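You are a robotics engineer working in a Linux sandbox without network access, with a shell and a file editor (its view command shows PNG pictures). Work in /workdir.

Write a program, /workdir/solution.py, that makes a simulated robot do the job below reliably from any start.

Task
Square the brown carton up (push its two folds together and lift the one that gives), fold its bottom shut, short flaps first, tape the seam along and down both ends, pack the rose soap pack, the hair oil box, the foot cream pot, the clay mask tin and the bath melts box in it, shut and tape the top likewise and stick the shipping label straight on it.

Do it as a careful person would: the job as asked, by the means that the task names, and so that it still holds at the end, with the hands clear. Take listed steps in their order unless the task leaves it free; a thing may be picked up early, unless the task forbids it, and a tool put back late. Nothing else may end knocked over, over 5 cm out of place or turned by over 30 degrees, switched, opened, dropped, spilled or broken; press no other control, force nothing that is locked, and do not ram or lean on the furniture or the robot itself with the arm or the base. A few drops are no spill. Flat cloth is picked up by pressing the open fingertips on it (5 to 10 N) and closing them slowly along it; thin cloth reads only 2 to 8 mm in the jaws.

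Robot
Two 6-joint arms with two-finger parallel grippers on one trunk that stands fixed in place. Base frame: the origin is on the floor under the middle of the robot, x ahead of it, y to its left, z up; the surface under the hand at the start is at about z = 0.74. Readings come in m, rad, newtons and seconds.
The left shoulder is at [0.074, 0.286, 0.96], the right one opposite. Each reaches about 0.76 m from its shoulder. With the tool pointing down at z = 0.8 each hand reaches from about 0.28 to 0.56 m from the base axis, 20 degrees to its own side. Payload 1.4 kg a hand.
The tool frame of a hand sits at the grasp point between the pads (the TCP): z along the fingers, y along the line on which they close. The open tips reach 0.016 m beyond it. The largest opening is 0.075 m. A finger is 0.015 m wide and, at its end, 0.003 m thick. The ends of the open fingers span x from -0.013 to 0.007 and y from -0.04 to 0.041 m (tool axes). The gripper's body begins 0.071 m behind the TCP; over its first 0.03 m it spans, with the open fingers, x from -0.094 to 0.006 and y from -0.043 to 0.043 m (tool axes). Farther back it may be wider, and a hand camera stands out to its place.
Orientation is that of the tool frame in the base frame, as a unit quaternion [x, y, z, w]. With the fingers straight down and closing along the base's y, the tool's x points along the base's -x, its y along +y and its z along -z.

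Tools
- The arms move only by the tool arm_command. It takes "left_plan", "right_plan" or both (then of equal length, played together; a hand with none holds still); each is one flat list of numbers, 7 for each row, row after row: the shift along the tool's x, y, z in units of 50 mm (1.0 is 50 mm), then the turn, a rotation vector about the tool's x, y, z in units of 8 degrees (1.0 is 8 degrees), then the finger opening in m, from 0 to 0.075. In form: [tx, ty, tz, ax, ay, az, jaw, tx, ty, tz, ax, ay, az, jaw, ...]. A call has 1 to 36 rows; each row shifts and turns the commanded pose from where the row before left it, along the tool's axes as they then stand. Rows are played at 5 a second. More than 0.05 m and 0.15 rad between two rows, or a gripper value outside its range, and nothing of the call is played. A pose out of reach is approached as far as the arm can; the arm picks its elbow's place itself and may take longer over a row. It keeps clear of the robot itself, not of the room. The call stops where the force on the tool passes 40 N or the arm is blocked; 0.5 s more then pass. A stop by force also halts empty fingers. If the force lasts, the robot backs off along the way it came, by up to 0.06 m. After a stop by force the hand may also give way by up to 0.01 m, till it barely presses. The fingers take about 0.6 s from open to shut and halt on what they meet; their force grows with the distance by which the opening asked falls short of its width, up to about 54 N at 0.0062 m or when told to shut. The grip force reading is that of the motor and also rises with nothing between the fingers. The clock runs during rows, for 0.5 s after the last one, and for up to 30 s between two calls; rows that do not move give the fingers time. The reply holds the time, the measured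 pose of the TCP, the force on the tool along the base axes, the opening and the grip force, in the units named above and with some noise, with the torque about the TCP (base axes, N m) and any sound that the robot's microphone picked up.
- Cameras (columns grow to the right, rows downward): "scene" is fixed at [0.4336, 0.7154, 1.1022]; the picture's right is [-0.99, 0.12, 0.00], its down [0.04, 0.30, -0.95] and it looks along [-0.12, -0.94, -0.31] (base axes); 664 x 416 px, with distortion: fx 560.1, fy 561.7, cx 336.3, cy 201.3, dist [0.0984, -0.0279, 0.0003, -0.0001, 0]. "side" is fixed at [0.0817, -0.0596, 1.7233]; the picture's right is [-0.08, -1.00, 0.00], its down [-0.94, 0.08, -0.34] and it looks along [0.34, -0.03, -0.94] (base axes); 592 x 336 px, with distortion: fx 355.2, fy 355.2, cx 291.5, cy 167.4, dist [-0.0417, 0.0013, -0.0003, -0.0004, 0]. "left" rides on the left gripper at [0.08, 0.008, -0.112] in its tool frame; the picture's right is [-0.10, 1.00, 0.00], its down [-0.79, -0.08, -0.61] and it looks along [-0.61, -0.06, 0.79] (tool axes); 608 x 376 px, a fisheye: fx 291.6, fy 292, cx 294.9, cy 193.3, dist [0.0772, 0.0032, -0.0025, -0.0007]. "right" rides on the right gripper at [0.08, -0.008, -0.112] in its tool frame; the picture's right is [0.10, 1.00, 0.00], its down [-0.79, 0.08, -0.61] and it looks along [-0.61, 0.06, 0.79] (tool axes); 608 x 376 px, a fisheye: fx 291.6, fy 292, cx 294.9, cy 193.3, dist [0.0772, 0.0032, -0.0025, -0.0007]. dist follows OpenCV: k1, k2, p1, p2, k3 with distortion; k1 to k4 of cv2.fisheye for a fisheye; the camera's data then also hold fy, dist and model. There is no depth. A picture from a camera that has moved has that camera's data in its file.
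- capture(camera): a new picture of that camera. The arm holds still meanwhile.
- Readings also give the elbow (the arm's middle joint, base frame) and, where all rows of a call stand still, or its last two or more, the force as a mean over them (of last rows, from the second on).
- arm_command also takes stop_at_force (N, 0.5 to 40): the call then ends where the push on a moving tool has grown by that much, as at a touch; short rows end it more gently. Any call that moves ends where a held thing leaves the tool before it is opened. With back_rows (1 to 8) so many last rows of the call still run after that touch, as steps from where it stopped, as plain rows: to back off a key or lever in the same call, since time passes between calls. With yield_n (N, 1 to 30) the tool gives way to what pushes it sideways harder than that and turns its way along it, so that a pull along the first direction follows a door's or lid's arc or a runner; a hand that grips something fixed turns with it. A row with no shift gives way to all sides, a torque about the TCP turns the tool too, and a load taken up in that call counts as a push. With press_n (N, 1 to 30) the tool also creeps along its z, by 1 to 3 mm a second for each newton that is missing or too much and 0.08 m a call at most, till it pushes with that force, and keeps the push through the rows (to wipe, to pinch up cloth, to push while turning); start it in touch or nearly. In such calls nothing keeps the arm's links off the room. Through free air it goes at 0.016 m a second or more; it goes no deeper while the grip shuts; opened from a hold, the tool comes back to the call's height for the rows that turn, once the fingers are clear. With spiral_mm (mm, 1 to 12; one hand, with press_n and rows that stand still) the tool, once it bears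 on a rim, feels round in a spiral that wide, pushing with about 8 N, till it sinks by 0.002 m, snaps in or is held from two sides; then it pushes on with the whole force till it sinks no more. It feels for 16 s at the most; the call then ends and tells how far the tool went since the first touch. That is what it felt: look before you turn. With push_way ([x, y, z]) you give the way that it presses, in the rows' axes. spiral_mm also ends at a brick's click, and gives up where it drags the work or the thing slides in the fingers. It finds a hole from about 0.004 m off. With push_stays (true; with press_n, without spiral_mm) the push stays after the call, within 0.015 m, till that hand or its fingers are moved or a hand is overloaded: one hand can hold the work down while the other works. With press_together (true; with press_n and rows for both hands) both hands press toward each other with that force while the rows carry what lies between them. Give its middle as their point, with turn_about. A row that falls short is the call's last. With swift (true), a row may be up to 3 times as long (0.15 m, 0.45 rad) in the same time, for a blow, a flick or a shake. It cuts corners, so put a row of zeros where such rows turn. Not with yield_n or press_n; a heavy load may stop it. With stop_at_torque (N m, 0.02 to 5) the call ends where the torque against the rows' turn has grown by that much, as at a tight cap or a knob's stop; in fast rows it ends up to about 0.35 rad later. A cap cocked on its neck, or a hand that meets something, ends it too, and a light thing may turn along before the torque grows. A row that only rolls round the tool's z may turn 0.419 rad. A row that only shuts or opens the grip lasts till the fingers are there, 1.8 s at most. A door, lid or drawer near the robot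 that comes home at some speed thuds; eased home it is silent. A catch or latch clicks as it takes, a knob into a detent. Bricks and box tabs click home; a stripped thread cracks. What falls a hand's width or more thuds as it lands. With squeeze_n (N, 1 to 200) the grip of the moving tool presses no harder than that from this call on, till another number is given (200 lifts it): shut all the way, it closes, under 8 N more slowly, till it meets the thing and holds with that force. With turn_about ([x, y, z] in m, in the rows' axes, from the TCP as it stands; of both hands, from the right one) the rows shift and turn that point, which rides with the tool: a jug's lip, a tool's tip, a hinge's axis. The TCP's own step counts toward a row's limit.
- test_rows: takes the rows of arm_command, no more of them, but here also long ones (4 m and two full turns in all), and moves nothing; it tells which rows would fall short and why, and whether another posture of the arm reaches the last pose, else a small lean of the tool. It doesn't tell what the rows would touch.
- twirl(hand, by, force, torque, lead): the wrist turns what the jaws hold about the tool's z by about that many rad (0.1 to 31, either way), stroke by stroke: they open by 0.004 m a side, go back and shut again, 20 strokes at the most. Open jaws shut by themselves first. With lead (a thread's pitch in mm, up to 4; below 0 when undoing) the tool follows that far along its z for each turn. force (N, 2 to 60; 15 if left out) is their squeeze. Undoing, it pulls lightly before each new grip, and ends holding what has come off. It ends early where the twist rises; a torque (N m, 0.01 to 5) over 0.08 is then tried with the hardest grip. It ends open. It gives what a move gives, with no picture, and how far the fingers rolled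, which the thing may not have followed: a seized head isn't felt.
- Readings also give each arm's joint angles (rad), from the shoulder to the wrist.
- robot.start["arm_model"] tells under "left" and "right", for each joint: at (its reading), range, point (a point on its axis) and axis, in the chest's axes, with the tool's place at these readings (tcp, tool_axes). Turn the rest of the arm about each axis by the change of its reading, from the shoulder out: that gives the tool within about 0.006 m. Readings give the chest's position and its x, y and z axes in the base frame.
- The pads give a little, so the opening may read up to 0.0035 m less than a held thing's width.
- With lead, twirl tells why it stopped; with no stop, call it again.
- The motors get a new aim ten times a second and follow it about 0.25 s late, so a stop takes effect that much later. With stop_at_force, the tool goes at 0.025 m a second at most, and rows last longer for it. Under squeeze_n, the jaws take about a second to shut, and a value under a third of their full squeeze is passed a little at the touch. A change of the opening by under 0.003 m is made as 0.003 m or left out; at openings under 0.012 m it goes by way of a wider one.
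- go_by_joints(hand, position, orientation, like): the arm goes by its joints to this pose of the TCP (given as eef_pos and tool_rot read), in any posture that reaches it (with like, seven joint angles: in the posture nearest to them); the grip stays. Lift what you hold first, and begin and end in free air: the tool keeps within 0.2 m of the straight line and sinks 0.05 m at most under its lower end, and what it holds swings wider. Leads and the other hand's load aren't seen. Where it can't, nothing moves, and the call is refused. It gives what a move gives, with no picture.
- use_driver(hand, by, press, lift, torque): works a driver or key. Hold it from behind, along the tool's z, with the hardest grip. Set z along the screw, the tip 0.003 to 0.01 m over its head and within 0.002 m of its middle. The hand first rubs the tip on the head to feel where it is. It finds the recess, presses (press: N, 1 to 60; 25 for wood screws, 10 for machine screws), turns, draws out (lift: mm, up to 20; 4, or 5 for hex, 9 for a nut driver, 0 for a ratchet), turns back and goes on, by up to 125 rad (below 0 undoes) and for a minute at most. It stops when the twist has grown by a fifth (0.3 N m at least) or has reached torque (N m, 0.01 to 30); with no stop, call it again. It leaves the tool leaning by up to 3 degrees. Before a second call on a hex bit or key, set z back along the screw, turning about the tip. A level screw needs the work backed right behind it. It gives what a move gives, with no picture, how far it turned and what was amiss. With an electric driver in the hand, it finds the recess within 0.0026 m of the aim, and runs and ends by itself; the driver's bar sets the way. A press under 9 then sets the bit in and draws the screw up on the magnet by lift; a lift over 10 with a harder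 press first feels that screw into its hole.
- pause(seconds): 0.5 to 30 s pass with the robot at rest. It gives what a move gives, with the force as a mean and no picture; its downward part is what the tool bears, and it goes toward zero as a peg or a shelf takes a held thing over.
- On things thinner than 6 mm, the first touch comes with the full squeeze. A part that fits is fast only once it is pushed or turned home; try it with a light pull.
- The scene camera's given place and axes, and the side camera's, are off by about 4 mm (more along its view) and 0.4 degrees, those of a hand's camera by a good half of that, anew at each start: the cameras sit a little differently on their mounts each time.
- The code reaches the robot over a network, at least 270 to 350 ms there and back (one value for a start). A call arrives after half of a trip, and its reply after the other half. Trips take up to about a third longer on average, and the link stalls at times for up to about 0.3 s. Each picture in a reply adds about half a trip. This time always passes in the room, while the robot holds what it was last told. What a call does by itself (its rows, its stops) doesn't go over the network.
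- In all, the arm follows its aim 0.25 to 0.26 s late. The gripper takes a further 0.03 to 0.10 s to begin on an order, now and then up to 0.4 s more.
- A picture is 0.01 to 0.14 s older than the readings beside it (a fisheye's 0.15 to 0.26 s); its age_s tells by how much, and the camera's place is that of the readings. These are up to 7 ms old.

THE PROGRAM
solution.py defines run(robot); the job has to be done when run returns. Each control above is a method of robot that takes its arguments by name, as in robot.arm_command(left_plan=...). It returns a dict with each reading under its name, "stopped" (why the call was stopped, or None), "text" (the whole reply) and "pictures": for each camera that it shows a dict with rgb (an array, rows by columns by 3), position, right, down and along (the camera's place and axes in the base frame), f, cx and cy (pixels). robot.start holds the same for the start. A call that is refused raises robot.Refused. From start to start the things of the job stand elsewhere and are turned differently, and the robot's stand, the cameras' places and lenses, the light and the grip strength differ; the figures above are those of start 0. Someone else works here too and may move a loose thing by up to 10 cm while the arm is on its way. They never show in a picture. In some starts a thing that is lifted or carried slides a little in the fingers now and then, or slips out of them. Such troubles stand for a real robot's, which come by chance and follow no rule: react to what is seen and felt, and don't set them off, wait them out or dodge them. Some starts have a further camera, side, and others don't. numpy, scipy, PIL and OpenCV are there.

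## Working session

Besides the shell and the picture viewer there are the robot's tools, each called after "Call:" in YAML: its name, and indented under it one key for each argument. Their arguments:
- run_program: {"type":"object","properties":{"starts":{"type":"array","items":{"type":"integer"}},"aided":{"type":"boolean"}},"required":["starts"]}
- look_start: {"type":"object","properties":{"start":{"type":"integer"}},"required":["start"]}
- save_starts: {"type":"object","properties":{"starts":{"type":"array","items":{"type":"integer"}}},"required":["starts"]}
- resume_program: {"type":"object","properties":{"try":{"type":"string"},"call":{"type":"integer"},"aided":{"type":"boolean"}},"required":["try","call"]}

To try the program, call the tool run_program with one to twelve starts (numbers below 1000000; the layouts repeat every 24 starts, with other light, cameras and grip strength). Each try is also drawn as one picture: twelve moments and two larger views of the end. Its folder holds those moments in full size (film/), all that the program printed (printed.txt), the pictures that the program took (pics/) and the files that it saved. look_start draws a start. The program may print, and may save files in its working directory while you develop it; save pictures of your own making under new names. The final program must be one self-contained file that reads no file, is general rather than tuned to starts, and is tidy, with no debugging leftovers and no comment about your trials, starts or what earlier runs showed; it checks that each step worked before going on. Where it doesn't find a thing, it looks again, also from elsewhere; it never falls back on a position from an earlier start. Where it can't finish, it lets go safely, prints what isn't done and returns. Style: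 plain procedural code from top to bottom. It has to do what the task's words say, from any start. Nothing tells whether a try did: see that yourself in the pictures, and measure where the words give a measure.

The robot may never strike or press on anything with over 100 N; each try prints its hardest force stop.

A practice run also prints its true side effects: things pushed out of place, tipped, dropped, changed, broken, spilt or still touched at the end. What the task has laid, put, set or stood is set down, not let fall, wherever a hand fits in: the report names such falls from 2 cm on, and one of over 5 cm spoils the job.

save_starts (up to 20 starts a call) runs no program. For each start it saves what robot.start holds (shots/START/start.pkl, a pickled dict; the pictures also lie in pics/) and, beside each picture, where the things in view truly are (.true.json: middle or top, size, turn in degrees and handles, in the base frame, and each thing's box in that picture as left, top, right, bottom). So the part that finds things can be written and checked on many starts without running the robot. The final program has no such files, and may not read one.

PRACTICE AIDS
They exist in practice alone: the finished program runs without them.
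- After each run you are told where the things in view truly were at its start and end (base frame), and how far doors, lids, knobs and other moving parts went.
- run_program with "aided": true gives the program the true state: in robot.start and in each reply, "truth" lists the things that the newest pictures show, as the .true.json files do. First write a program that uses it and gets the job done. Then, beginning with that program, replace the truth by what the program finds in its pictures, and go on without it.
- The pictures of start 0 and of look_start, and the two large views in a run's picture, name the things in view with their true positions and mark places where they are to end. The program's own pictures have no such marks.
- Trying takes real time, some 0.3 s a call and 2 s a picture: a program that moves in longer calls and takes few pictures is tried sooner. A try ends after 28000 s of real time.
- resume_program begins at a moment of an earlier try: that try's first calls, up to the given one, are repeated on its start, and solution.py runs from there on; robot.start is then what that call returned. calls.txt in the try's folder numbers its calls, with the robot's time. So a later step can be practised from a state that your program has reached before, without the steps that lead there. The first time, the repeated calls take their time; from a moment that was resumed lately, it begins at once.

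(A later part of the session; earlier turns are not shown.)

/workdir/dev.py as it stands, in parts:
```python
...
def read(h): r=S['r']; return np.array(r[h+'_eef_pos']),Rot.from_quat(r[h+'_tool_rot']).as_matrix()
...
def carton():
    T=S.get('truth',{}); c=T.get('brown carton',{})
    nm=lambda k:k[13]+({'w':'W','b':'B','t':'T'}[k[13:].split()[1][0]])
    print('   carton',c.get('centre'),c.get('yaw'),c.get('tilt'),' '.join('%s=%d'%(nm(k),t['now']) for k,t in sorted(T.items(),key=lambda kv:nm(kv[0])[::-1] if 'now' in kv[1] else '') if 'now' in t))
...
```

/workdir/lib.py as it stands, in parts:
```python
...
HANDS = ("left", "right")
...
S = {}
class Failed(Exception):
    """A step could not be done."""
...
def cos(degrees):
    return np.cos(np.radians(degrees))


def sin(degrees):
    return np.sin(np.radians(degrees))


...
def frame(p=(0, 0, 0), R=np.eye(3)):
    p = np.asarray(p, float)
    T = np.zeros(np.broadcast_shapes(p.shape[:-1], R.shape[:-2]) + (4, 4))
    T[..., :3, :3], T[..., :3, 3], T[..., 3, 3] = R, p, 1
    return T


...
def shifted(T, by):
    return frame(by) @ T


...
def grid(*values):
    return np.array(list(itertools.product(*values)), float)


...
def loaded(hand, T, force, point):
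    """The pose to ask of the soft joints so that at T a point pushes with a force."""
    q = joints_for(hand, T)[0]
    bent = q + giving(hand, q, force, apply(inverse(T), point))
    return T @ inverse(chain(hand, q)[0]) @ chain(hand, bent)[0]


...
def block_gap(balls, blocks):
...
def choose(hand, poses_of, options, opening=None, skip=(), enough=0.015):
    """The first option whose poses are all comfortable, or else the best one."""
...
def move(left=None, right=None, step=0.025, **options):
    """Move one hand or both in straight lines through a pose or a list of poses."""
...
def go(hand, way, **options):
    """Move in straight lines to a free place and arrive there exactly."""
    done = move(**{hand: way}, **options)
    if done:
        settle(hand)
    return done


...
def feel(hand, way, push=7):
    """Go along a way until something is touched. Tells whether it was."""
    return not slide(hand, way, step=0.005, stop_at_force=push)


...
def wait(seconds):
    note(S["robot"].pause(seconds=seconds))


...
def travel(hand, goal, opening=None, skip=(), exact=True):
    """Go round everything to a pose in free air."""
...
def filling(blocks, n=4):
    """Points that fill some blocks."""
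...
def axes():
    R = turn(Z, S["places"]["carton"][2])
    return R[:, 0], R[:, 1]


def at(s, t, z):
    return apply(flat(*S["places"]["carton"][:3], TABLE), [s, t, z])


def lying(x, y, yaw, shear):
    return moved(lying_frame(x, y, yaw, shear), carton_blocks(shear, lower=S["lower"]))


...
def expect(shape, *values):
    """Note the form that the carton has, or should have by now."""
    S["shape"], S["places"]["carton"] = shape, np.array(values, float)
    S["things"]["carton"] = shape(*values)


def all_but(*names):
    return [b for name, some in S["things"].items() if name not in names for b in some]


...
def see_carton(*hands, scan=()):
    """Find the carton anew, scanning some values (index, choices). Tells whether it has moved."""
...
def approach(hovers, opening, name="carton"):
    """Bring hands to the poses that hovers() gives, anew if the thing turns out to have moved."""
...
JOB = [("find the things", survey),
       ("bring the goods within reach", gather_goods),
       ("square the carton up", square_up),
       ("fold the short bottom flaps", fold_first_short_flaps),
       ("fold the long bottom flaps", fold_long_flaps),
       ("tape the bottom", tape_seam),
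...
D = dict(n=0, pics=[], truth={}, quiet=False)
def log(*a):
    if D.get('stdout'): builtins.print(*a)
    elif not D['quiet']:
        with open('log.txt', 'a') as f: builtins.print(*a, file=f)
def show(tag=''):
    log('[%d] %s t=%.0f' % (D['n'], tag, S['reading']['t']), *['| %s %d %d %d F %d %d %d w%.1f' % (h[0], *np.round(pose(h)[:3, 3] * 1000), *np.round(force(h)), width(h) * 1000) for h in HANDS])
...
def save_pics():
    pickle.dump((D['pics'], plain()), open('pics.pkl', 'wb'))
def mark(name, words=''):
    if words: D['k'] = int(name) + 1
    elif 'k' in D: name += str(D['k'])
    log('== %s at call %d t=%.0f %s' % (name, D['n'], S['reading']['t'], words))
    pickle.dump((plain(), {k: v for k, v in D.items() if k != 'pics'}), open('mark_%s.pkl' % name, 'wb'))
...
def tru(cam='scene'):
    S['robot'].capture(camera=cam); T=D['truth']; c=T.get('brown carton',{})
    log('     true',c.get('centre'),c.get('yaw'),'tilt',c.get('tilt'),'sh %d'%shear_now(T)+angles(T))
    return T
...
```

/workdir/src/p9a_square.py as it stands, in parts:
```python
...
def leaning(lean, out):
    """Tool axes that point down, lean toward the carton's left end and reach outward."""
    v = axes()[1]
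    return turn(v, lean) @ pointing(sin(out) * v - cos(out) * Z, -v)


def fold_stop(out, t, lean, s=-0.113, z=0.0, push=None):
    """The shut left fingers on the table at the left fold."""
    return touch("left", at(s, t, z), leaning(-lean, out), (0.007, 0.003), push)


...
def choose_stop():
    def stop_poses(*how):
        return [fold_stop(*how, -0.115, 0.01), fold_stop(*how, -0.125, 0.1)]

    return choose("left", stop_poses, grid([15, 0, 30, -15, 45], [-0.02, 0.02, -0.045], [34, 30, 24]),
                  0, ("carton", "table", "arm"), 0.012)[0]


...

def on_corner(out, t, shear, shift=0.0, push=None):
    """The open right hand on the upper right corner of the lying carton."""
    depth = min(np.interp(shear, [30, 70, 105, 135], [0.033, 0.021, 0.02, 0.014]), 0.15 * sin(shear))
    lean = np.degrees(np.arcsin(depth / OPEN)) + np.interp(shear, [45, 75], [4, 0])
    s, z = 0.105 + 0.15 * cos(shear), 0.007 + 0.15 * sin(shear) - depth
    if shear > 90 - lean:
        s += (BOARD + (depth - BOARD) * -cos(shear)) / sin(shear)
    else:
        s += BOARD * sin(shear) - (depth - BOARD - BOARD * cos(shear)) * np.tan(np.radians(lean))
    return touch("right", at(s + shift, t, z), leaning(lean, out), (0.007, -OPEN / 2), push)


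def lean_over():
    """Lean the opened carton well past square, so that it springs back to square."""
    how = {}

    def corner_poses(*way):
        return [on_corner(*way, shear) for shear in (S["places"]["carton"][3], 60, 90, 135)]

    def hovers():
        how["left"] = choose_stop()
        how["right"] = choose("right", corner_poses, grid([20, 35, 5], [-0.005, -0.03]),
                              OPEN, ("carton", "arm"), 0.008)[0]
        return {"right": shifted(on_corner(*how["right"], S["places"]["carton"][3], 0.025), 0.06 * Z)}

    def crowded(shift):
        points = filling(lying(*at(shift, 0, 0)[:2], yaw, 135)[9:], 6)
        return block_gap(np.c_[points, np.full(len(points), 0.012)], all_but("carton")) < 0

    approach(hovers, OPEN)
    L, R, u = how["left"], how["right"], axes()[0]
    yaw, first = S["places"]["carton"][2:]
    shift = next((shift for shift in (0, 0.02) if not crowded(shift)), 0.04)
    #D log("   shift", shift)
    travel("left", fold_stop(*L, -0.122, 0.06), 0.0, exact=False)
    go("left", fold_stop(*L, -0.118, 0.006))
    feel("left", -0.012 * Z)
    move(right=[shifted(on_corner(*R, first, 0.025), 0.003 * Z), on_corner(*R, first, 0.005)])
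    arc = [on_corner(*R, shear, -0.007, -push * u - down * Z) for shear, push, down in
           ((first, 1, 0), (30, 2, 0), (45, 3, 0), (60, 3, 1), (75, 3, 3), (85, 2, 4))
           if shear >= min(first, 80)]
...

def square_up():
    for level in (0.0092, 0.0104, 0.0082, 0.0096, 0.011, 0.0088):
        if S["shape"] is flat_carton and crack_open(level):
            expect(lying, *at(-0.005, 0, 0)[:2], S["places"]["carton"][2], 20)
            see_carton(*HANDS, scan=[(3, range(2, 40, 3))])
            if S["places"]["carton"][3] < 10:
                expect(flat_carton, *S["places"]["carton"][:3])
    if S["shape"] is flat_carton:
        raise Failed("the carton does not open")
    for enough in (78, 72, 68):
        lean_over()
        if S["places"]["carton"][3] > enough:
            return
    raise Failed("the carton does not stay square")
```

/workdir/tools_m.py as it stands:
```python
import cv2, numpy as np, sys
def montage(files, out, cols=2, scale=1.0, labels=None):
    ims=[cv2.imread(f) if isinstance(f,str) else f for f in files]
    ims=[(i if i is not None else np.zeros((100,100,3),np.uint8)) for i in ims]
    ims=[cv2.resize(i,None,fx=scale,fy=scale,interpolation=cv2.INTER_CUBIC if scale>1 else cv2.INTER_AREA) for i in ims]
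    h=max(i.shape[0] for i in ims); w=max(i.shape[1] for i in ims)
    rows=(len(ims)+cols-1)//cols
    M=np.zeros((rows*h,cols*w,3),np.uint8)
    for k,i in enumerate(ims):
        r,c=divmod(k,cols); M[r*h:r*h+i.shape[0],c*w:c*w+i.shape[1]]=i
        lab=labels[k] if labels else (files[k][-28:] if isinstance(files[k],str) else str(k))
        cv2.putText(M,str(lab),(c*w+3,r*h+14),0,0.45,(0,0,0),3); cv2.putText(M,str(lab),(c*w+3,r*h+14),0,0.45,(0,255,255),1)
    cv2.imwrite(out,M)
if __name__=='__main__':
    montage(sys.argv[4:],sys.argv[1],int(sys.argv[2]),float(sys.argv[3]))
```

```bash
cd /workdir; cat src/p2_world.py src/p8_track.py src/dev.py; cat sh2.py; ls runs/085_start6/pics | head -80
```

```text
# -------------------------------------------------------- shapes and clearance
# The robot and what it holds are balls (x, y, z, radius), and the things of the
# room are blocks (frame, half sizes, whether round).

HALF_LENGTH, HALF_WIDTH, HALF_HEIGHT = 0.105, 0.075, 0.048
FLAP, BOARD = 0.075, 0.0035
WALLS = ("near", "right", "far", "left")
ROBOT_FRAME = [(frame([0, 0, 0.78]), np.array([0.158, 0.45, 0.103]), False)]


def block(x, y, z, T=np.eye(4), is_round=False):
    """The block that spans three ranges in a frame."""
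    spans = np.array([x, y, z], float)
    return T @ frame(spans.mean(1)), np.abs(spans[:, 1] - spans[:, 0]) / 2, is_round


def moved(T, blocks):
    return [(T @ F, half, is_round) for F, half, is_round in blocks]


def carton_blocks(shear=90, upper=(0, 0, 0, 0), lower=(0, 0, 0, 0)):
    """Walls and flaps about the carton's middle: x along it, z through the tube."""
    slant = np.array([cos(shear), sin(shear), 0])
    a, b = HALF_LENGTH * X, HALF_WIDTH * slant
    blocks = []
    for k, (middle, along) in enumerate(((-b, X), (a, slant), (b, -X), (-a, -slant))):
        inward = np.cross(Z, along)
        wall = frame(middle - BOARD / 2 * inward, np.c_[along, inward, Z])
        half = (HALF_LENGTH, HALF_WIDTH)[k % 2]
        hinge = HALF_HEIGHT - 0.004 * (k % 2)
        thick = (-BOARD / 2, BOARD / 2)
        blocks.append(block((-half, half), thick, (-hinge, hinge), wall))
        half -= 0.003 * (k % 2)
        for up, angles in ((1, upper), (-1, lower)):
            fold = wall @ frame(up * hinge * Z, turn(X, -up * angles[k]))
            blocks.append(block((-half, half), thick, (0, up * FLAP), fold))
    return blocks


def rod(a, b, radius, end_radius=None):
    end_radius = end_radius or radius
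    n = int(np.linalg.norm(np.subtract(b, a)) / min(radius, end_radius)) + 2
    return np.c_[np.linspace(a, b, n), np.linspace(radius, end_radius, n)]


def hand_balls(opening):
    """Fingers, gripper body and camera in the tool frame."""
    finger = np.vstack([rod((0, 0, 0.011), (0, 0.012, -0.055), 0.007, 0.014),
                        rod((-0.002, 0, 0.011), (-0.042, 0.008, -0.04), 0.007, 0.014),
                        rod((-0.042, 0.01, -0.045), (-0.08, 0.014, -0.06), 0.014),
                        rod((-0.02, 0.012, -0.055), (-0.04, 0.012, -0.055), 0.015)])
    finger[:, 1] += opening / 2
    body = [rod((-0.074, y, -0.083), (-0.014, y, -0.083), 0.023)
            for y in (-0.025, 0, 0.025)]
    return np.vstack([finger, finger * [1, -1, 1, 1], *body,
                      rod((-0.044, 0, -0.11), (-0.044, 0, -0.18), 0.038),
                      rod((0, 0, -0.125), (0.07, 0, -0.122), 0.011),
                      [[0.085, 0, -0.119, 0.022]]])


def put(T, balls):
    places = apply(T, balls[:, :3])
    return np.concatenate([places, np.broadcast_to(balls[:, 3:], places[..., :1].shape)], -1)


def arm_balls(hand, q, opening=None, with_load=True):
    """All balls of an arm at joint readings q (one posture or many)."""
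    T, places = true_chain(hand, q)
    own = hand_balls(max(S["jaw"][hand], width(hand)) if opening is None else opening)
    if with_load and S["held"][hand] is not None:
        own = np.vstack([own, S["held"][hand]])
    t = np.linspace(0, 1, 7)[:, None]
    links = np.concatenate([places[..., [k], :] * (1 - t) + places[..., [k + 1], :] * t
                            for k in (1, 2, 3)], -2)
    links = np.concatenate([links, np.full(links[..., :1].shape, 0.047)], -1)
    motor = np.concatenate([places[..., 5:, :], np.full(places[..., 5:, :1].shape, 0.033)], -1)
    return np.concatenate([put(T, own), links, motor], -2)


def block_gap(balls, blocks):
    gap = np.full(balls.shape[:-2], 1.0)
    for T, half, is_round in blocks:
        local = np.abs((balls[..., :3] - T[:3, 3]) @ T[:3, :3])
        if is_round:
            local[..., 0], local[..., 1] = np.hypot(local[..., 0], local[..., 1]), 0
        out = local - half
        away = np.linalg.norm(np.maximum(out, 0), axis=-1) + np.minimum(out.max(-1), 0)
        gap = np.minimum(gap, (away - balls[..., 3]).min(-1))
    return gap


def ball_gap(balls, others):
    each = balls.reshape(-1, 4)
    gaps = (cdist(each[:, :3], others[:, :3]) - others[:, 3]).min(1) - each[:, 3]
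    return gaps.reshape(balls.shape[:-1]).min(-1)


def clearance(hand, q, opening=None, skip=()):
    """The gap between an arm and all that is not named in skip."""
    balls = arm_balls(hand, q, opening)
    blocks = [b for name, some in S["things"].items() if name not in skip for b in some]
    gap = block_gap(balls, blocks + ROBOT_FRAME + S["room"])
    if "table" not in skip:
        gap = np.minimum(gap, (balls[..., 2] - balls[..., 3]).min(-1) - TABLE)
    if "arm" not in skip:
        gap = np.minimum(gap, ball_gap(balls, arm_balls(OTHER[hand], joints(OTHER[hand]))) - 0.02)
    return gap


def ease(hand, poses, opening=None, skip=()):
    """How comfortable each pose is, in metres of clearance or of reach."""
    q, room = joints_for(hand, np.asarray(poses))
    return np.minimum(room * 0.1, clearance(hand, q, opening, skip))


def choose(hand, poses_of, options, opening=None, skip=(), enough=0.015):
    """The first option whose poses are all comfortable, or else the best one."""
    best, chosen = -np.inf, None
    for option in options:
        poses = np.array(poses_of(*option))
        if joints_for(hand, poses)[1].min() * 0.1 <= best:
            continue
        score = ease(hand, poses, opening, skip).min()
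        if score > best + 0.001:
            best, chosen = score, tuple(option)
        if best >= enough:
            break
    #D log("choose", hand, poses_of.__name__, np.array(chosen), "ease %.3f" % best)
    return chosen, best


# ---------------------------------------------------------- keeping track of things
# The carton's frame lies on the table under it: s (axis u) runs along it to the
# right, and t (axis v) across it, away from the robot.

def axes():
    R = turn(Z, S["places"]["carton"][2])
    return R[:, 0], R[:, 1]


def at(s, t, z):
    return apply(flat(*S["places"]["carton"][:3], TABLE), [s, t, z])


def lying(x, y, yaw, shear):
    return moved(lying_frame(x, y, yaw, shear), carton_blocks(shear, lower=S["lower"]))


def hinge_height():
    """How high the upper rim of the standing carton is over the table."""
    return 2 * HALF_HEIGHT + (BOARD / 2 if S["lower"][0] else FLAP)


def standing(x, y, yaw, shear, *upper):
    T = flat(x, y, yaw, TABLE + hinge_height() - HALF_HEIGHT)
    return moved(T, carton_blocks(shear, upper, S["lower"]))


def expect(shape, *values):
    """Note the form that the carton has, or should have by now."""
    S["shape"], S["places"]["carton"] = shape, np.array(values, float)
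    S["things"]["carton"] = shape(*values)


def all_but(*names):
    return [b for name, some in S["things"].items() if name not in names for b in some]


def look_at(hand, target, away=0.2):
    """Bring a hand's camera to where it has a good view of a point."""
    out = unit((target - arm_base(hand)) * [1, 1, 0])

    def viewing(more, swing, lean):
        way = turn(Z, swing * SIDE[hand]) @ out
        z = sin(lean) * way - cos(lean) * Z
        return [frame(target - (away + more) * z, pointing(z, -way))]

    how, _ = choose(hand, viewing, grid([0, 0.06, 0.12], [0, -25, 25], [35, 20, 50, 5]), enough=0.02)
    travel(hand, viewing(*how)[0], exact=False)


def free_hands():
    """The hands that hold nothing and are clear of the carton."""
    return [hand for hand in HANDS if S["held"][hand] is None
            and block_gap(arm_balls(hand, joints(hand)), S["things"].get("carton", [])) > 0.012]


def other_views(target, away, hands=HANDS):
    """Pictures of a place from elsewhere, by hands that are free. They go back afterwards."""
    pics = []
    for hand in hands:
        before = S["aim"][hand]
        if hand in free_hands():
            with contextlib.suppress(Failed):
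                look_at(hand, target, away)
                pics.append(snap(hand))
            travel(hand, before, exact=False)
    return pics


def snaps(*hands):
    return [snap(name) for name in (*fixed_cameras(), *hands)]


def support(pics, blocks, cover):
    """The share of a shape's edges that the pictures show."""
    weights = [each[-1] for each in sightings(pics, blocks, cover, 2)]
    return sum(w.sum() for w in weights) / (sum(len(w) for w in weights) + 10)


def fit_carton(pics, guess):
    spread = [0.015, 0.015, 5, 6, 8, 8, 8, 8][:len(guess)]
    return fit(pics, S["shape"], guess, spread, all_but("carton"), (18, 12, 8, 5, 3, 2.5))[:2]


def search_carton(pics, values, swing):
    """Guesses at where the carton has got to, by its colour."""
    x, y, yaw, *form = values
    inside = filling(S["shape"](0, 0, 0, *form), 3)
    low, high = inside.min(0), inside.max(0)
    around = ring(*(low + high)[:2] / 2, TABLE, *(high - low)[:2] * 0.65 + 0.02, 16)
    near = np.arange(-0.12, 0.13, 0.03)
    found = search(pics, [(inside, CARD, 0.85), (around, WOOD, 0.15)],
                   grid(x + near, y + near, yaw + np.arange(-swing, swing + 1, 10)), (0.03, 0.03, 10), 2)
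    return [np.r_[place + [0, 0, more], form] for place, _ in found for more in (0, -12, 12)]


def see_carton(*hands, scan=()):
    """Find the carton anew, scanning some values (index, choices). Tells whether it has moved."""
    before = S["places"]["carton"]
    pics = snaps(*hands)
    for attempt, needed in enumerate((0.45, 0.4, 0.33)):
        if attempt:
            pics += other_views(at(0, 0, 0.08), 0.18 + 0.07 * attempt)
        values = before.copy()
        for k, choices in scan:
            tries = [np.where(np.arange(len(values)) == k, choice, values) for choice in choices]
            values = max(tries, key=lambda v: support(pics, S["shape"](*v), all_but("carton")))
        values, share = fit_carton(pics, values)
        #D log("   seen", values, "%.2f" % share, compare(values))
        if share < 0.45:
            others = [fit_carton(pics, guess) for guess in search_carton(pics, values, 30 + 30 * attempt)]
            values, share = max([(values, share)] + others, key=lambda each: each[1])
            #D log("   searched", values, "%.2f" % share, compare(values))
        if share > needed:
            expect(S["shape"], *values)
            return np.linalg.norm((values - before)[:3] * [1, 1, 0.003]) > 0.015
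    raise Failed("the carton is not seen")


def see_thing(name, *hands):
    """Find a thing on the table anew. Tells whether it has moved."""
    x, y, _ = before = S["places"][name]
    pics = snaps(*hands)
    for attempt in range(4):
        if attempt:
            aside = 0.06 * (attempt - 1) * turn(Z, 150 * attempt)[0]
            pics += other_views(np.array([x, y, TABLE]) + aside, 0.24)
        for span, count, needed in ((0.021, 1, 0.5), (0.14 + 0.05 * attempt, 3, 0.3)):
            place, quality = locate(name, pics, (x - span, x + span), (y - span, y + span), count)
            #D log("   seen", name, place, "%.2f" % quality, compare_thing(name, place))
            if quality > needed:
                remember(name, place)
                return np.linalg.norm((place - before)[:2]) > 0.015
    raise Failed("the %s is not seen" % name)


def approach(hovers, opening, name="carton"):
    """Bring hands to the poses that hovers() gives, anew if the thing turns out to have moved."""
    for _ in range(4):
        poses = hovers()
        for hand in sorted(poses, key=lambda hand: -ease(hand, poses[hand], opening, [name])):
            travel(hand, poses[hand], opening, exact=False)
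        if not (see_carton(*poses) if name == "carton" else see_thing(name, *poses)):
            return
    raise Failed("the %s does not stay in its place" % name)


# ---- development aids
import builtins, pickle, os, time, json
np.set_printoptions(precision=3, suppress=True, linewidth=200)
D = dict(n=0, pics=[], truth={}, quiet=False)
def log(*a):
    if D.get('stdout'): builtins.print(*a)
    elif not D['quiet']:
        with open('log.txt', 'a') as f: builtins.print(*a, file=f)
def show(tag=''):
    log('[%d] %s t=%.0f' % (D['n'], tag, S['reading']['t']), *['| %s %d %d %d F %d %d %d w%.1f' % (h[0], *np.round(pose(h)[:3, 3] * 1000), *np.round(force(h)), width(h) * 1000) for h in HANDS])
def keep_pic(pic):
    pic['n'] = D['n']; pic['truth'] = dict(D['truth']); pic['tag'] = '%d %s' % (D['n'], pic['name'])
    D['pics'].append({k: v for k, v in pic.items() if k not in ('tone', 'free')})
def check_path(hand, q, room):
    if room.min() < 0: log('   UNREACHABLE', hand, np.round(np.degrees(q[room.argmin()])), '%.2f' % room.min())
    g = ball_gap(arm_balls(hand, q[-1:]), arm_balls(OTHER[hand], joints_for(OTHER[hand], S['aim'][OTHER[hand]])[0])).min()
    if g < 0.005: log('   CLOSE arms %.3f' % g)
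class Proxy:
    def __init__(s, r): s.r = r; s.start = r.start; s.Refused = r.Refused; s.take(r.start)
    def take(s, r):
        if 'truth' in r:
            if D.get('tn') != D['n'] - 1: D['truth'] = {}
            D['truth'] = {**D['truth'], **{t['name']: t for t in r['truth']}}; D['tn'] = D['n']; D.setdefault('seen', {}).update(D['truth'])
    def __getattr__(s, name):
        def f(**kw):
            r = getattr(s.r, name)(**kw); D['n'] += 1
            if name == 'capture': s.take(r)
            if r.get('stopped'): log('   [%d] STOPPED' % D['n'], 'touch' if 'as was asked' in r['stopped'] else r['stopped'][:100])
            h = [l[:260] for l in r.get('text', '').splitlines() if name != 'capture' and not l.startswith(('t:', 'left_', 'right_', 'chest', 'stops so', 'stopped')) and 'joints allow' not in l and not l.startswith('hardest press') and not l.startswith('heard: rip')]
            if h: log('   [%d]' % D['n'], *h)
            return r
        return f
def save_pics():
    pickle.dump((D['pics'], plain()), open('pics.pkl', 'wb'))
def mark(name, words=''):
    if words: D['k'] = int(name) + 1
    elif 'k' in D: name += str(D['k'])
    log('== %s at call %d t=%.0f %s' % (name, D['n'], S['reading']['t'], words))
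    pickle.dump((plain(), {k: v for k, v in D.items() if k != 'pics'}), open('mark_%s.pkl' % name, 'wb'))
def restore(robot, folder, name):
    s, d = pickle.load(open('%s/mark_%s.pkl' % (folder, name), 'rb')); S.clear(); S.update(s); D.update(d); S['robot'] = Proxy(robot); S.setdefault('load', None); S.setdefault('room', []); S.setdefault('weight', dict.fromkeys(HANDS, (0 * Z, Z))); S['shape'] = globals().get(S.get('shape'))
def start_no():
    return int(os.getcwd().split('start')[-1].split('_')[0])
def shear_now(T):
    for k in('right','left','back'):
        if 'brown carton %s wall'%k in T: a=T['brown carton %s wall'%k]['now']; return 180-a if k=='back' else a
    return 0
def compare(v):
    T=D['truth']; c=T.get('brown carton'); out=''
    if c:
        p=np.array(c['centre'])
        if S['shape'] is standing: p=p+(0.07675*turn(Z,c['yaw']+shear_now(T))[:,0] if not S['lower'][0] else -0.07675*turn(Z,v[2]+180-shear_now(T))[:,0])
        out='err %d %d yaw %.1f' % (*np.round((v[:2]-p[:2])*1000), wrap(v[2]-c['yaw'],180))
    return out+' sh %d'%shear_now(T)+angles(T)
def angles(T):
    return ''.join(' %s%s=%d'%(k[13],k[13:].split()[1][0].upper(),t['now']) for k,t in sorted(T.items()) if 'flap' in k and abs(t['now'])>2 and abs(t['now']-90)>1.5)
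def tru(cam='scene'):
    S['robot'].capture(camera=cam); T=D['truth']; c=T.get('brown carton',{})
    log('     true',c.get('centre'),c.get('yaw'),'tilt',c.get('tilt'),'sh %d'%shear_now(T)+angles(T))
    return T
def plain(): return {k: getattr(v, '__name__', v) for k, v in S.items() if k != 'robot'}
def compare_thing(name,v):
    t=D['truth'].get({'gun':'teal tape gun','label':'shipping label'}.get(name,name))
    return 'err %d %d yaw %.1f'%(*np.round((v[:2]-t['centre'][:2])*1000),wrap(v[2]-t['yaw'],90)) if t else ''
def gun_truth():
    T=tru(); g=T.get('teal tape gun'); G=pose('right')@inverse(S['gun grip'])
    log('     true stz',*np.round(1000*roller_place()).astype(int))
def inspect_ends():
    with contextlib.suppress(Failed): inspect_ends2()
def inspect_ends2():
    u,v=axes(); z=hinge_height()-0.02
    travel('left',frame(at(-0.15,0,z+0.07),pointing(0.8*u-0.6*Z,-u)),0.075,exact=False); snap('left'); park('left')
    def view(a,b,c): return [frame(at(0.11+a,-b,z+0.06),pointing(-c*u+0.5*v-0.75*Z,u-v))]
    travel('right',view(*choose('right',view,grid([0.06,0.03,0],[0.03,0.08],[0.4,0.2,0]))[0])[0],0.075,exact=False); snap('right'); park('right')
def good_truth(name):
    t=D['truth'].get(name)
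    return t and (np.round(1000*apply(inverse(flat(*S['places']['carton'][:3],TABLE)),t['centre'])),round(wrap(t['yaw']-S['places']['carton'][2],180)),t.get('tilt'))

def label_truth():
    t=D['truth'].get('shipping label'); log('     label',t and {k:v for k,v in t.items() if k not in('name','box')})
import sys,pickle,subprocess,numpy as np,os,glob
from tools_m import montage
a=sys.argv[1:]; d=sorted(glob.glob('runs/%s*'%a[0]))[-1] if a[0]!='-' else sorted(glob.glob('runs/*'))[-1]
P=pickle.load(open(d+'/pics.pkl','rb'))[0]; cols=int(a[1]); sc=float(a[2])
if len(a)>3:
    k=a[3].split(','); rng=[[int(v) for v in x.split('-')] for x in k if x[0].isdigit()]; nm=[x for x in k if not x[0].isdigit()]
    P=[p for p in P if (not nm or p['name'] in nm) and (not rng or any(r[0]<=p['n']<=r[-1] for r in rng))]
print(len(P))
montage([np.clip(255*(p['rgb'][:,:,::-1]/255.)**0.85,0,255).astype(np.uint8) for p in P],'tmp/a.png',cols,sc,[p['tag'] for p in P])
000_left.json
000_left.png
000_right.json
000_right.png
000_scene.json
000_scene.png
000_side.json
000_side.png
003_scene.json
003_scene.png
004_side.json
004_side.png
007_left.json
007_left.png
010_left.json
010_left.png
013_left.json
013_left.png
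017_left.json
017_left.png
020_left.json
020_left.png
022_left.json
022_left.png
025_left.json
025_left.png
027_left.json
027_left.png
030_left.json
030_left.png
033_left.json
033_left.png
037_right.json
037_right.png
040_right.json
040_right.png
043_right.json
043_right.png
045_right.json
045_right.png
048_right.json
048_right.png
051_right.json
051_right.png
054_right.json
054_right.png
057_right.json
057_right.png
061_right.json
061_right.png
064_right.json
064_right.png
068_left.json
068_left.png
072_left.json
072_left.png
076_right.json
076_right.png
081_scene.json
081_scene.png
082_side.json
082_side.png
083_left.json
083_left.png
084_right.json
084_right.png
104_scene.json
104_scene.png
105_side.json
105_side.png
106_left.json
106_left.png
107_right.json
107_right.png
109_scene.json
109_scene.png
110_side.json
110_side.png
111_right.json
111_right.png
```

```bash
cd /workdir; cat r.sh on.sh build.py exp/full.py ov.sh; cat src/p9z_job.py; cat dry.py | head -70
```

```text
#!/bin/bash
# r.sh FROM MARK "name=step,..."
cd /workdir; python3 build.py exp/r.py "FROM='$1';MARK='$2';STEPS=dict($3)"
#!/bin/bash
# on.sh FROM MARK UPTO [rest of the current step as a list of functions]
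cd /workdir; python3 build.py exp/on.py "FROM='$1';MARK='$2';UPTO=$3;FIRST=[$4]"
"""build.py final | build.py EXP [text to add] | imported: load()"""
import sys,glob,re,os
os.chdir(os.path.dirname(os.path.abspath(__file__)))
def parts(): return ''.join(open(f).read() for f in sorted(glob.glob('src/p*.py')))
def dev(): return re.sub(r'#D ','',parts())+'\n'+open('src/dev.py').read()
open('lib.py','w').write(dev())
if __name__=='__main__':
    a=sys.argv[1:]
    if a and a[0]=='final': open('solution.py','w').write(re.sub(r'^ *#D .*\n','',parts(),flags=re.M).rstrip()+'\n')
    elif a: open('solution.py','w').write(dev()+'\n'+open(a[0]).read()+'\n'+'\n'.join(a[1:])+'\n')
whole=run
def run(robot):
    try: whole(robot)
    finally: save_pics()
#!/bin/bash
# ov.sh NNN: overview of a run
cd /workdir; for d in $(ls -dv runs/$1*); do echo "${d#runs/}: $(grep '^==' $d/log.txt | grep -v ready | awk '{printf "%s@%s ", $2, $5}' | awk '{print $(NF-1), $NF}') stops $(grep -c 'STOPPED stop' $d/log.txt) reach $(grep -c 'out of reach' $d/log.txt)"; grep "TROUBLE\|^==" $d/log.txt | awk '/^==/{k=$2;next}{print "    after " k ": " $0}' | cut -c1-120; grep -A30 Traceback $d/printed.txt | tail -4; done
# ---------------------------------------------------------------------- the job

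def clear_hands(slipped=False):
    """Put back what is held, let go of everything and draw both hands back."""
    if S["load"]:
        name, hand, hold = S["load"]
        if slipped:
            T = pose(hand) @ inverse(hold)
            remember(name, np.r_[T[:2, 3], heading(T)])
        elif name == "gun":
            put_gun_down(S["places"][name])
        else:
            lay_good(name, hand, hold, S["places"][name])
    S["load"] = None
    for hand in HANDS:
        carry(hand)
        if hand not in free_hands():
            grip(hand, min(OPEN, width(hand) + 0.01))
            with contextlib.suppress(Failed):
                slide(hand, -0.06 * S["aim"][hand][:3, 2])
    for hand in HANDS:
        park(hand)


def look_carton_over():
    """See what form the carton has now."""
    if S["shape"] is standing:
        see_flaps((), **dict.fromkeys(WALLS, (-45, 91)))
    elif S["shape"] is lying:
        see_carton(scan=[(3, range(2, 112, 5))])


def attempt(step, *what):
    """Do a step, and after a mishap clear the hands, look and do it again."""
    for tries_left in (2, 1, 0):
        try:
            return step(*what)
        except (Failed, S["robot"].Refused) as trouble:
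            print("Trouble: %s." % trouble)
            #D log("TROUBLE [%d]" % D["n"], trouble); tru()
            clear_hands(isinstance(trouble, Slipped))
            if not tries_left:
                raise
            look_carton_over()


JOB = [("find the things", survey),
       ("bring the goods within reach", gather_goods),
       ("square the carton up", square_up),
       ("fold the short bottom flaps", fold_first_short_flaps),
       ("fold the long bottom flaps", fold_long_flaps),
       ("tape the bottom", tape_seam),
       ("turn the carton over", tip_over),
       ("open its top", open_for_packing),
       *[("pack the " + name, pack_good, name) for name in GOODS],
       ("fold the short top flaps", fold_spread_flaps),
       ("fold the long top flaps", fold_long_flaps),
       ("tape the top", tape_seam),
       ("stick the label on", stick_label),
       ("put the tape gun back", put_gun_back),
       ("draw the hands back", clear_hands)]


def run(robot):
    #D robot = Proxy(robot)
    begin(robot)
    for k, (_, step, *what) in enumerate(JOB):
        try:
            attempt(step, *what)
            #D mark("%d" % k, JOB[k][0])
        except (Failed, robot.Refused):
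            print("Not done: %s." % ", ".join(words for words, *_ in JOB[k:]))
            return
    print("The carton is packed, sealed and labelled.")
"""dry.py [layouts]: the whole job with an ideal robot and no vision; prints the tight spots"""
import sys; sys.path.insert(0,'/workdir')
from off import *
import traceback, multiprocessing as mp
KNOWN={0:(.553,-.526,19),3:(.557,-.452,16),17:(.488,-.661,9),20:(.634,-.525,1),22:(.682,-.607,20)}
OFF={0:(.196,-.66),17:(.144,-.76),20:(.292,-.61),22:(.292,-.76),23:(.292,-.76)}
W={}
def where():
    f=sys._getframe(2); names=[]
    while f: names.append(f.f_code.co_name); f=f.f_back
    names=[n for n in names if n not in('f','play','move','go','slide','settle','feel','travel','grip','both','bend','roll','approach','park','<listcomp>','arm_command')]
    return names[0]
class Ideal(Fake):
    def arm_command(s,**kw):
        plans={h:np.reshape(kw[h+'_plan'],(-1,7)) for h in HANDS if h+'_plan' in kw}; n=len(next(iter(plans.values()))); fn=where(); Q={}
        for h in HANDS:
            T=frame(s.r[h+'_eef_pos'],Rotation.from_quat(s.r[h+'_tool_rot']).as_matrix()); Ts=[]
            for k in range(n):
                if h in plans: T=T@nudge(np.r_[plans[h][k,:3]*0.05,plans[h][k,3:6]*8])
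                Ts.append(T)
            Q[h]=solve_arm(h,np.array(Ts))
        B={h:arm_balls(h,Q[h][0],with_load=False) for h in HANDS}
        def put_(kind,v,limit):
            if v<limit: W[fn,kind]=min(W.get((fn,kind),9),v)
        put_('arms',min(ball_gap(B['left'][k],B['right'][k]) for k in range(n)),0.025)
        for h in plans:
            put_(h[0]+'spare',Q[h][1].min(),0.011); put_(h[0]+'frame',block_gap(B[h],ROBOT_FRAME).min(),0.0); put_(h[0]+'room',block_gap(B[h],S['room']).min(),0.0)
            L=arm_balls(h,Q[h][0]); put_(h[0]+'table',(L[...,2]-L[...,3]).min()-TABLE,-0.03)
            for name,bl in S['things'].items():
                if name!='carton' and not (name=='gun' and 'gun' in fn) and not (name in GOODS and fn.endswith('_good') and np.linalg.norm(S['places'][name][:2]-pose(h)[:2,3])<0.13 and name==W.get('good')) and not(name=='label' and 'label' in fn): put_(h[0]+':'+name.split()[-2 if name in GOODS else 0],block_gap(L,bl).min(),0.002)
        r=Fake.arm_command(s,**kw); r['text']=''
        for h in HANDS: r[h+'_force']=[0,0,20]
        if fn=='grip_gun' and S['jaw']['right']==0: r['right_width']=0.0217
        elif fn=='take_good':
            for h in plans:
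                if S['jaw'][h]==0: r[h+'_width']=GOODS[W['good']][0][1]
        elif S['load'] and S['jaw'][S['load'][1]]==0: r[S['load'][1]+'_width']=0.0217 if S['load'][0]=='gun' else GOODS[S['load'][0]][0][1]
        if fn=='lay_tape': r['text']='heard: rip'
        if fn=='cut_tape' and S['aim']['right'][2,3]>0 and W.setdefault('cuts',0)%3==2: r['text']='heard: snap'
        if fn=='cut_tape': W['cuts']+=1
        return r
def one(n):
    W.clear(); W['n']=n; D['stdout']=0; D['quiet']=1; D['n']=0
    T=model.truth(n); c=T['brown carton']; x,y=c['centre'][:2]
    cl=T.get('purple face cloth'); edge,side=OFF.get(n) or ((cl['centre'][0]-0.108,cl['centre'][1]-1.045) if cl else (round((x-0.025)/0.05)*0.05+0.025-0.18,round((y+0.005)/0.05)*0.05-0.51))
    def survey_():
        S['edge']=edge; S['room']=[block((-0.5,1.2),(-1.2,side-0.015),(0,1.05))]
        for k in GOODS: remember(k,np.r_[T[k]['centre'][:2],T[k]['yaw']])
        l=T['shipping label']; remember('label',np.r_[l['centre'][:2],wrap(l['yaw']+(90 if l['size'][0]<l['size'][1] else 0),180)])
        remember('gun',np.array(KNOWN.get(n,(edge+0.36,side+0.108,11)))); remember('card',np.array([max(edge+0.45,T['bath melts box']['centre'][0]+0.07),y-0.03,0])); S['lower']=(0,)*4; expect(flat_carton,x,y,c['yaw'])
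        for h in HANDS: park(h)
    def see_carton_(*hands,scan=()):
        v=S['places']['carton'].copy(); fn=where()
        if scan and scan[0][0]==3: v[3]=18 if v[3]<30 else 90
        for k,ch in scan:
            if k>3 and len(ch)>3: v[k]={'crease_short_flaps':68,'fold_long_flaps':50,'tape_seam':90}.get(sys._getframe(2).f_code.co_name,v[k])
        expect(S['shape'],*v); return False
    def see_thing_(name,*hands): W['good']=name; return False
    def fell(name): W['good']=name; return False
    shows=iter([False,True]*3)
    nothing=lambda *a,**k: None
    lib.__dict__.update(see_carton=see_carton_,see_thing=see_thing_,see_gun_in_hand=lambda:True,label_shows=lambda *a:next(shows),snap=nothing,snaps=nothing,tru=lambda *a:{},mark=nothing,gun_truth=nothing,inspect_ends=nothing,good_truth=nothing,label_truth=nothing,fell_in=fell)
    if hasattr(lib,'DRY'): lib.DRY()
    begin(Ideal(n)); out=''
    try:
        survey_()
        for k,(words,step,*what) in enumerate(JOB[1:]): step(*what)
    except Failed as e: out='FAILED at %s: %s [%s]'%(words,e,' '.join(f.name for f in traceback.extract_tb(e.__traceback__)[1:]))
    except Exception: out=traceback.format_exc()[-700:]
    by={}
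```

```bash
cd /workdir; cp src/p9a_square.py tmp/p9a_old.py; python3 - <<'E'
s=open('src/p9a_square.py').read()
a=s.index('def on_corner'); b=s.index('def square_up')
new='''def on_corner(out, t, shear, shift=0.0, push=None):
    """The shut right fingers with their side on the upper right corner of the lying carton."""
    R = leaning(np.interp(shear, [20, 60, 100, 134], [15, -10, -36, -40]), out)
    corner = at(0.108 + 0.1535 * cos(shear) + shift, t, 0.004 + 0.1535 * sin(shear))
    T = frame(corner - R @ [0, 0.01, -0.012], R)
    return T if push is None else loaded("right", T, push, corner)


def lean_over():
    """Lean the opened carton well past square, so that it springs back to square."""
    how = {}

    def corner_poses(*way):
        return [on_corner(*way, shear) for shear in (S["places"]["carton"][3], 60, 90, 135)]

    def hovers():
        how["left"] = choose_stop()
        how["right"] = choose("right", corner_poses, grid([15, 30, 0], [-0.005, -0.03]),
                              0, ("carton", "arm"), 0.008)[0]
        return {"right": shifted(on_corner(*how["right"], S["places"]["carton"][3], 0.015), 0.06 * Z)}

    def crowded(shift):
        points = filling(lying(*at(shift, 0, 0)[:2], yaw, 135)[9:], 6)
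        return block_gap(np.c_[points, np.full(len(points), 0.012)], all_but("carton")) < 0

    approach(hovers, 0.0)
    L, R, u = how["left"], how["right"], axes()[0]
    yaw, first = S["places"]["carton"][2:]
    shift = next((shift for shift in (0, 0.02) if not crowded(shift)), 0.04)
    #D log("   shift", shift)
    travel("left", fold_stop(*L, -0.122, 0.06), 0.0, exact=False)
    go("left", fold_stop(*L, -0.118, 0.006))
    feel("left", -0.012 * Z)
    move(right=[on_corner(*R, first, 0.015), on_corner(*R, first, 0.003)])
    #D show("start"); tru()
    for shear, push, down in ((first, 1, 0), (30, 2, 0), (45, 3, 0), (60, 3, 1), (75, 3, 2), (85, 3, 3)):
        if shear >= min(first, 80):
            move(fold_stop(*L, -0.116, push=-3 * Z), on_corner(*R, shear, -0.006, -push * u - down * Z), step=0.015)
            #D show("%d" % shear); tru()
    if shift:
        move([fold_stop(*L, -0.114, 0.003, 2 * u), fold_stop(*L, shift - 0.116, 0.003, 4 * u)],
             [on_corner(*R, 85, -0.006, -3 * u - 3 * Z), on_corner(*R, 85, shift - 0.006, -2 * u - 3 * Z)], step=0.01)
        #D show("shifted"); tru()
    for down in (4, 10):
        move(right=on_corner(*R, 97, shift - 0.006, -3 * u - down * Z), step=0.008)
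        #D show("97"); tru()
    move([fold_stop(*L, shift - 0.124, 0.006), fold_stop(*L, shift - 0.135, 0.03)],
         [on_corner(*R, shear, shift - 0.006, -3 * u - down * Z) for shear in (102, 107)], step=0.012)
    #D show("107"); tru()
    move(left=[fold_stop(*L, -0.16, 0.11), fold_stop(*L, -0.25, 0.19)])
    for shear, push, down in ((120, 1, 7), (134, 0, 5)):
        move(right=on_corner(*R, shear, shift - 0.006, -push * u - down * Z), step=0.012)
        #D show("%d" % shear); tru()
    wait(15)
    move(right=[on_corner(*R, 120, shift), on_corner(*R, 100, shift),
                shifted(on_corner(*R, 90, shift + 0.01), 0.02 * Z),
                shifted(on_corner(*R, 85, shift + 0.01), 0.1 * Z)], step=0.015)
    expect(lying, *at(shift, 0, 0)[:2], yaw, 85)
    see_carton(*HANDS, scan=[(3, range(2, 112, 5))])


'''
s=s[:a]+new+s[b:]
s=s.replace('''        raise Failed("the carton does not open")
''','''        raise Failed("the carton does not open")
    #D mark("crack")
''')
open('src/p9a_square.py','w').write(s)
E
cat exp/on.py exp/r.py; cat > exp/upto.py <<'E'
whole=run
def run(robot):
    global attempt
    del JOB[UPTO+1:]
    if ONCE:
        def attempt(step,*what):
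            try: return step(*what)
            except (Failed,S['robot'].Refused) as e: log("TROUBLE [%d]" % D["n"], e); tru(); raise
    try: whole(robot)
    finally: save_pics()
E
python3 build.py; OMP_NUM_THREADS=1 python3 dry.py 0 6 | cut -c1-400 | grep -i "lean\|crack\|FAIL\|Error"; python3 build.py exp/upto.py "UPTO=2;ONCE=1"
```

```text
import glob
def run(robot):
    restore(robot, glob.glob('/workdir/runs/%s_start%d' % (FROM, start_no()))[0], MARK)
    try:
        for f in FIRST: f()
        for k in range(D['k']+len(FIRST[:1]), UPTO+1): attempt(*JOB[k][1:]); mark('%d' % k, JOB[k][0])
    except Failed as e: log('FAILED', e)
    finally: save_pics()
import glob
def run(robot):
    restore(robot, glob.glob('/workdir/runs/%s_start%d' % (FROM, start_no()))[0], MARK)
    try:
        for name, step in STEPS.items(): step(); mark(name)
    except Failed as e: log('FAILED', e)
    finally: save_pics()
0 t=956  | crack_open l:cream-5; lean_over l:cream-2; stand_up lframe-7; crease_short_flaps arms13; fold_spread_flaps arms7; fold_long_flaps lframe-7; lay_tape rframe-1; lay_label arms24
```

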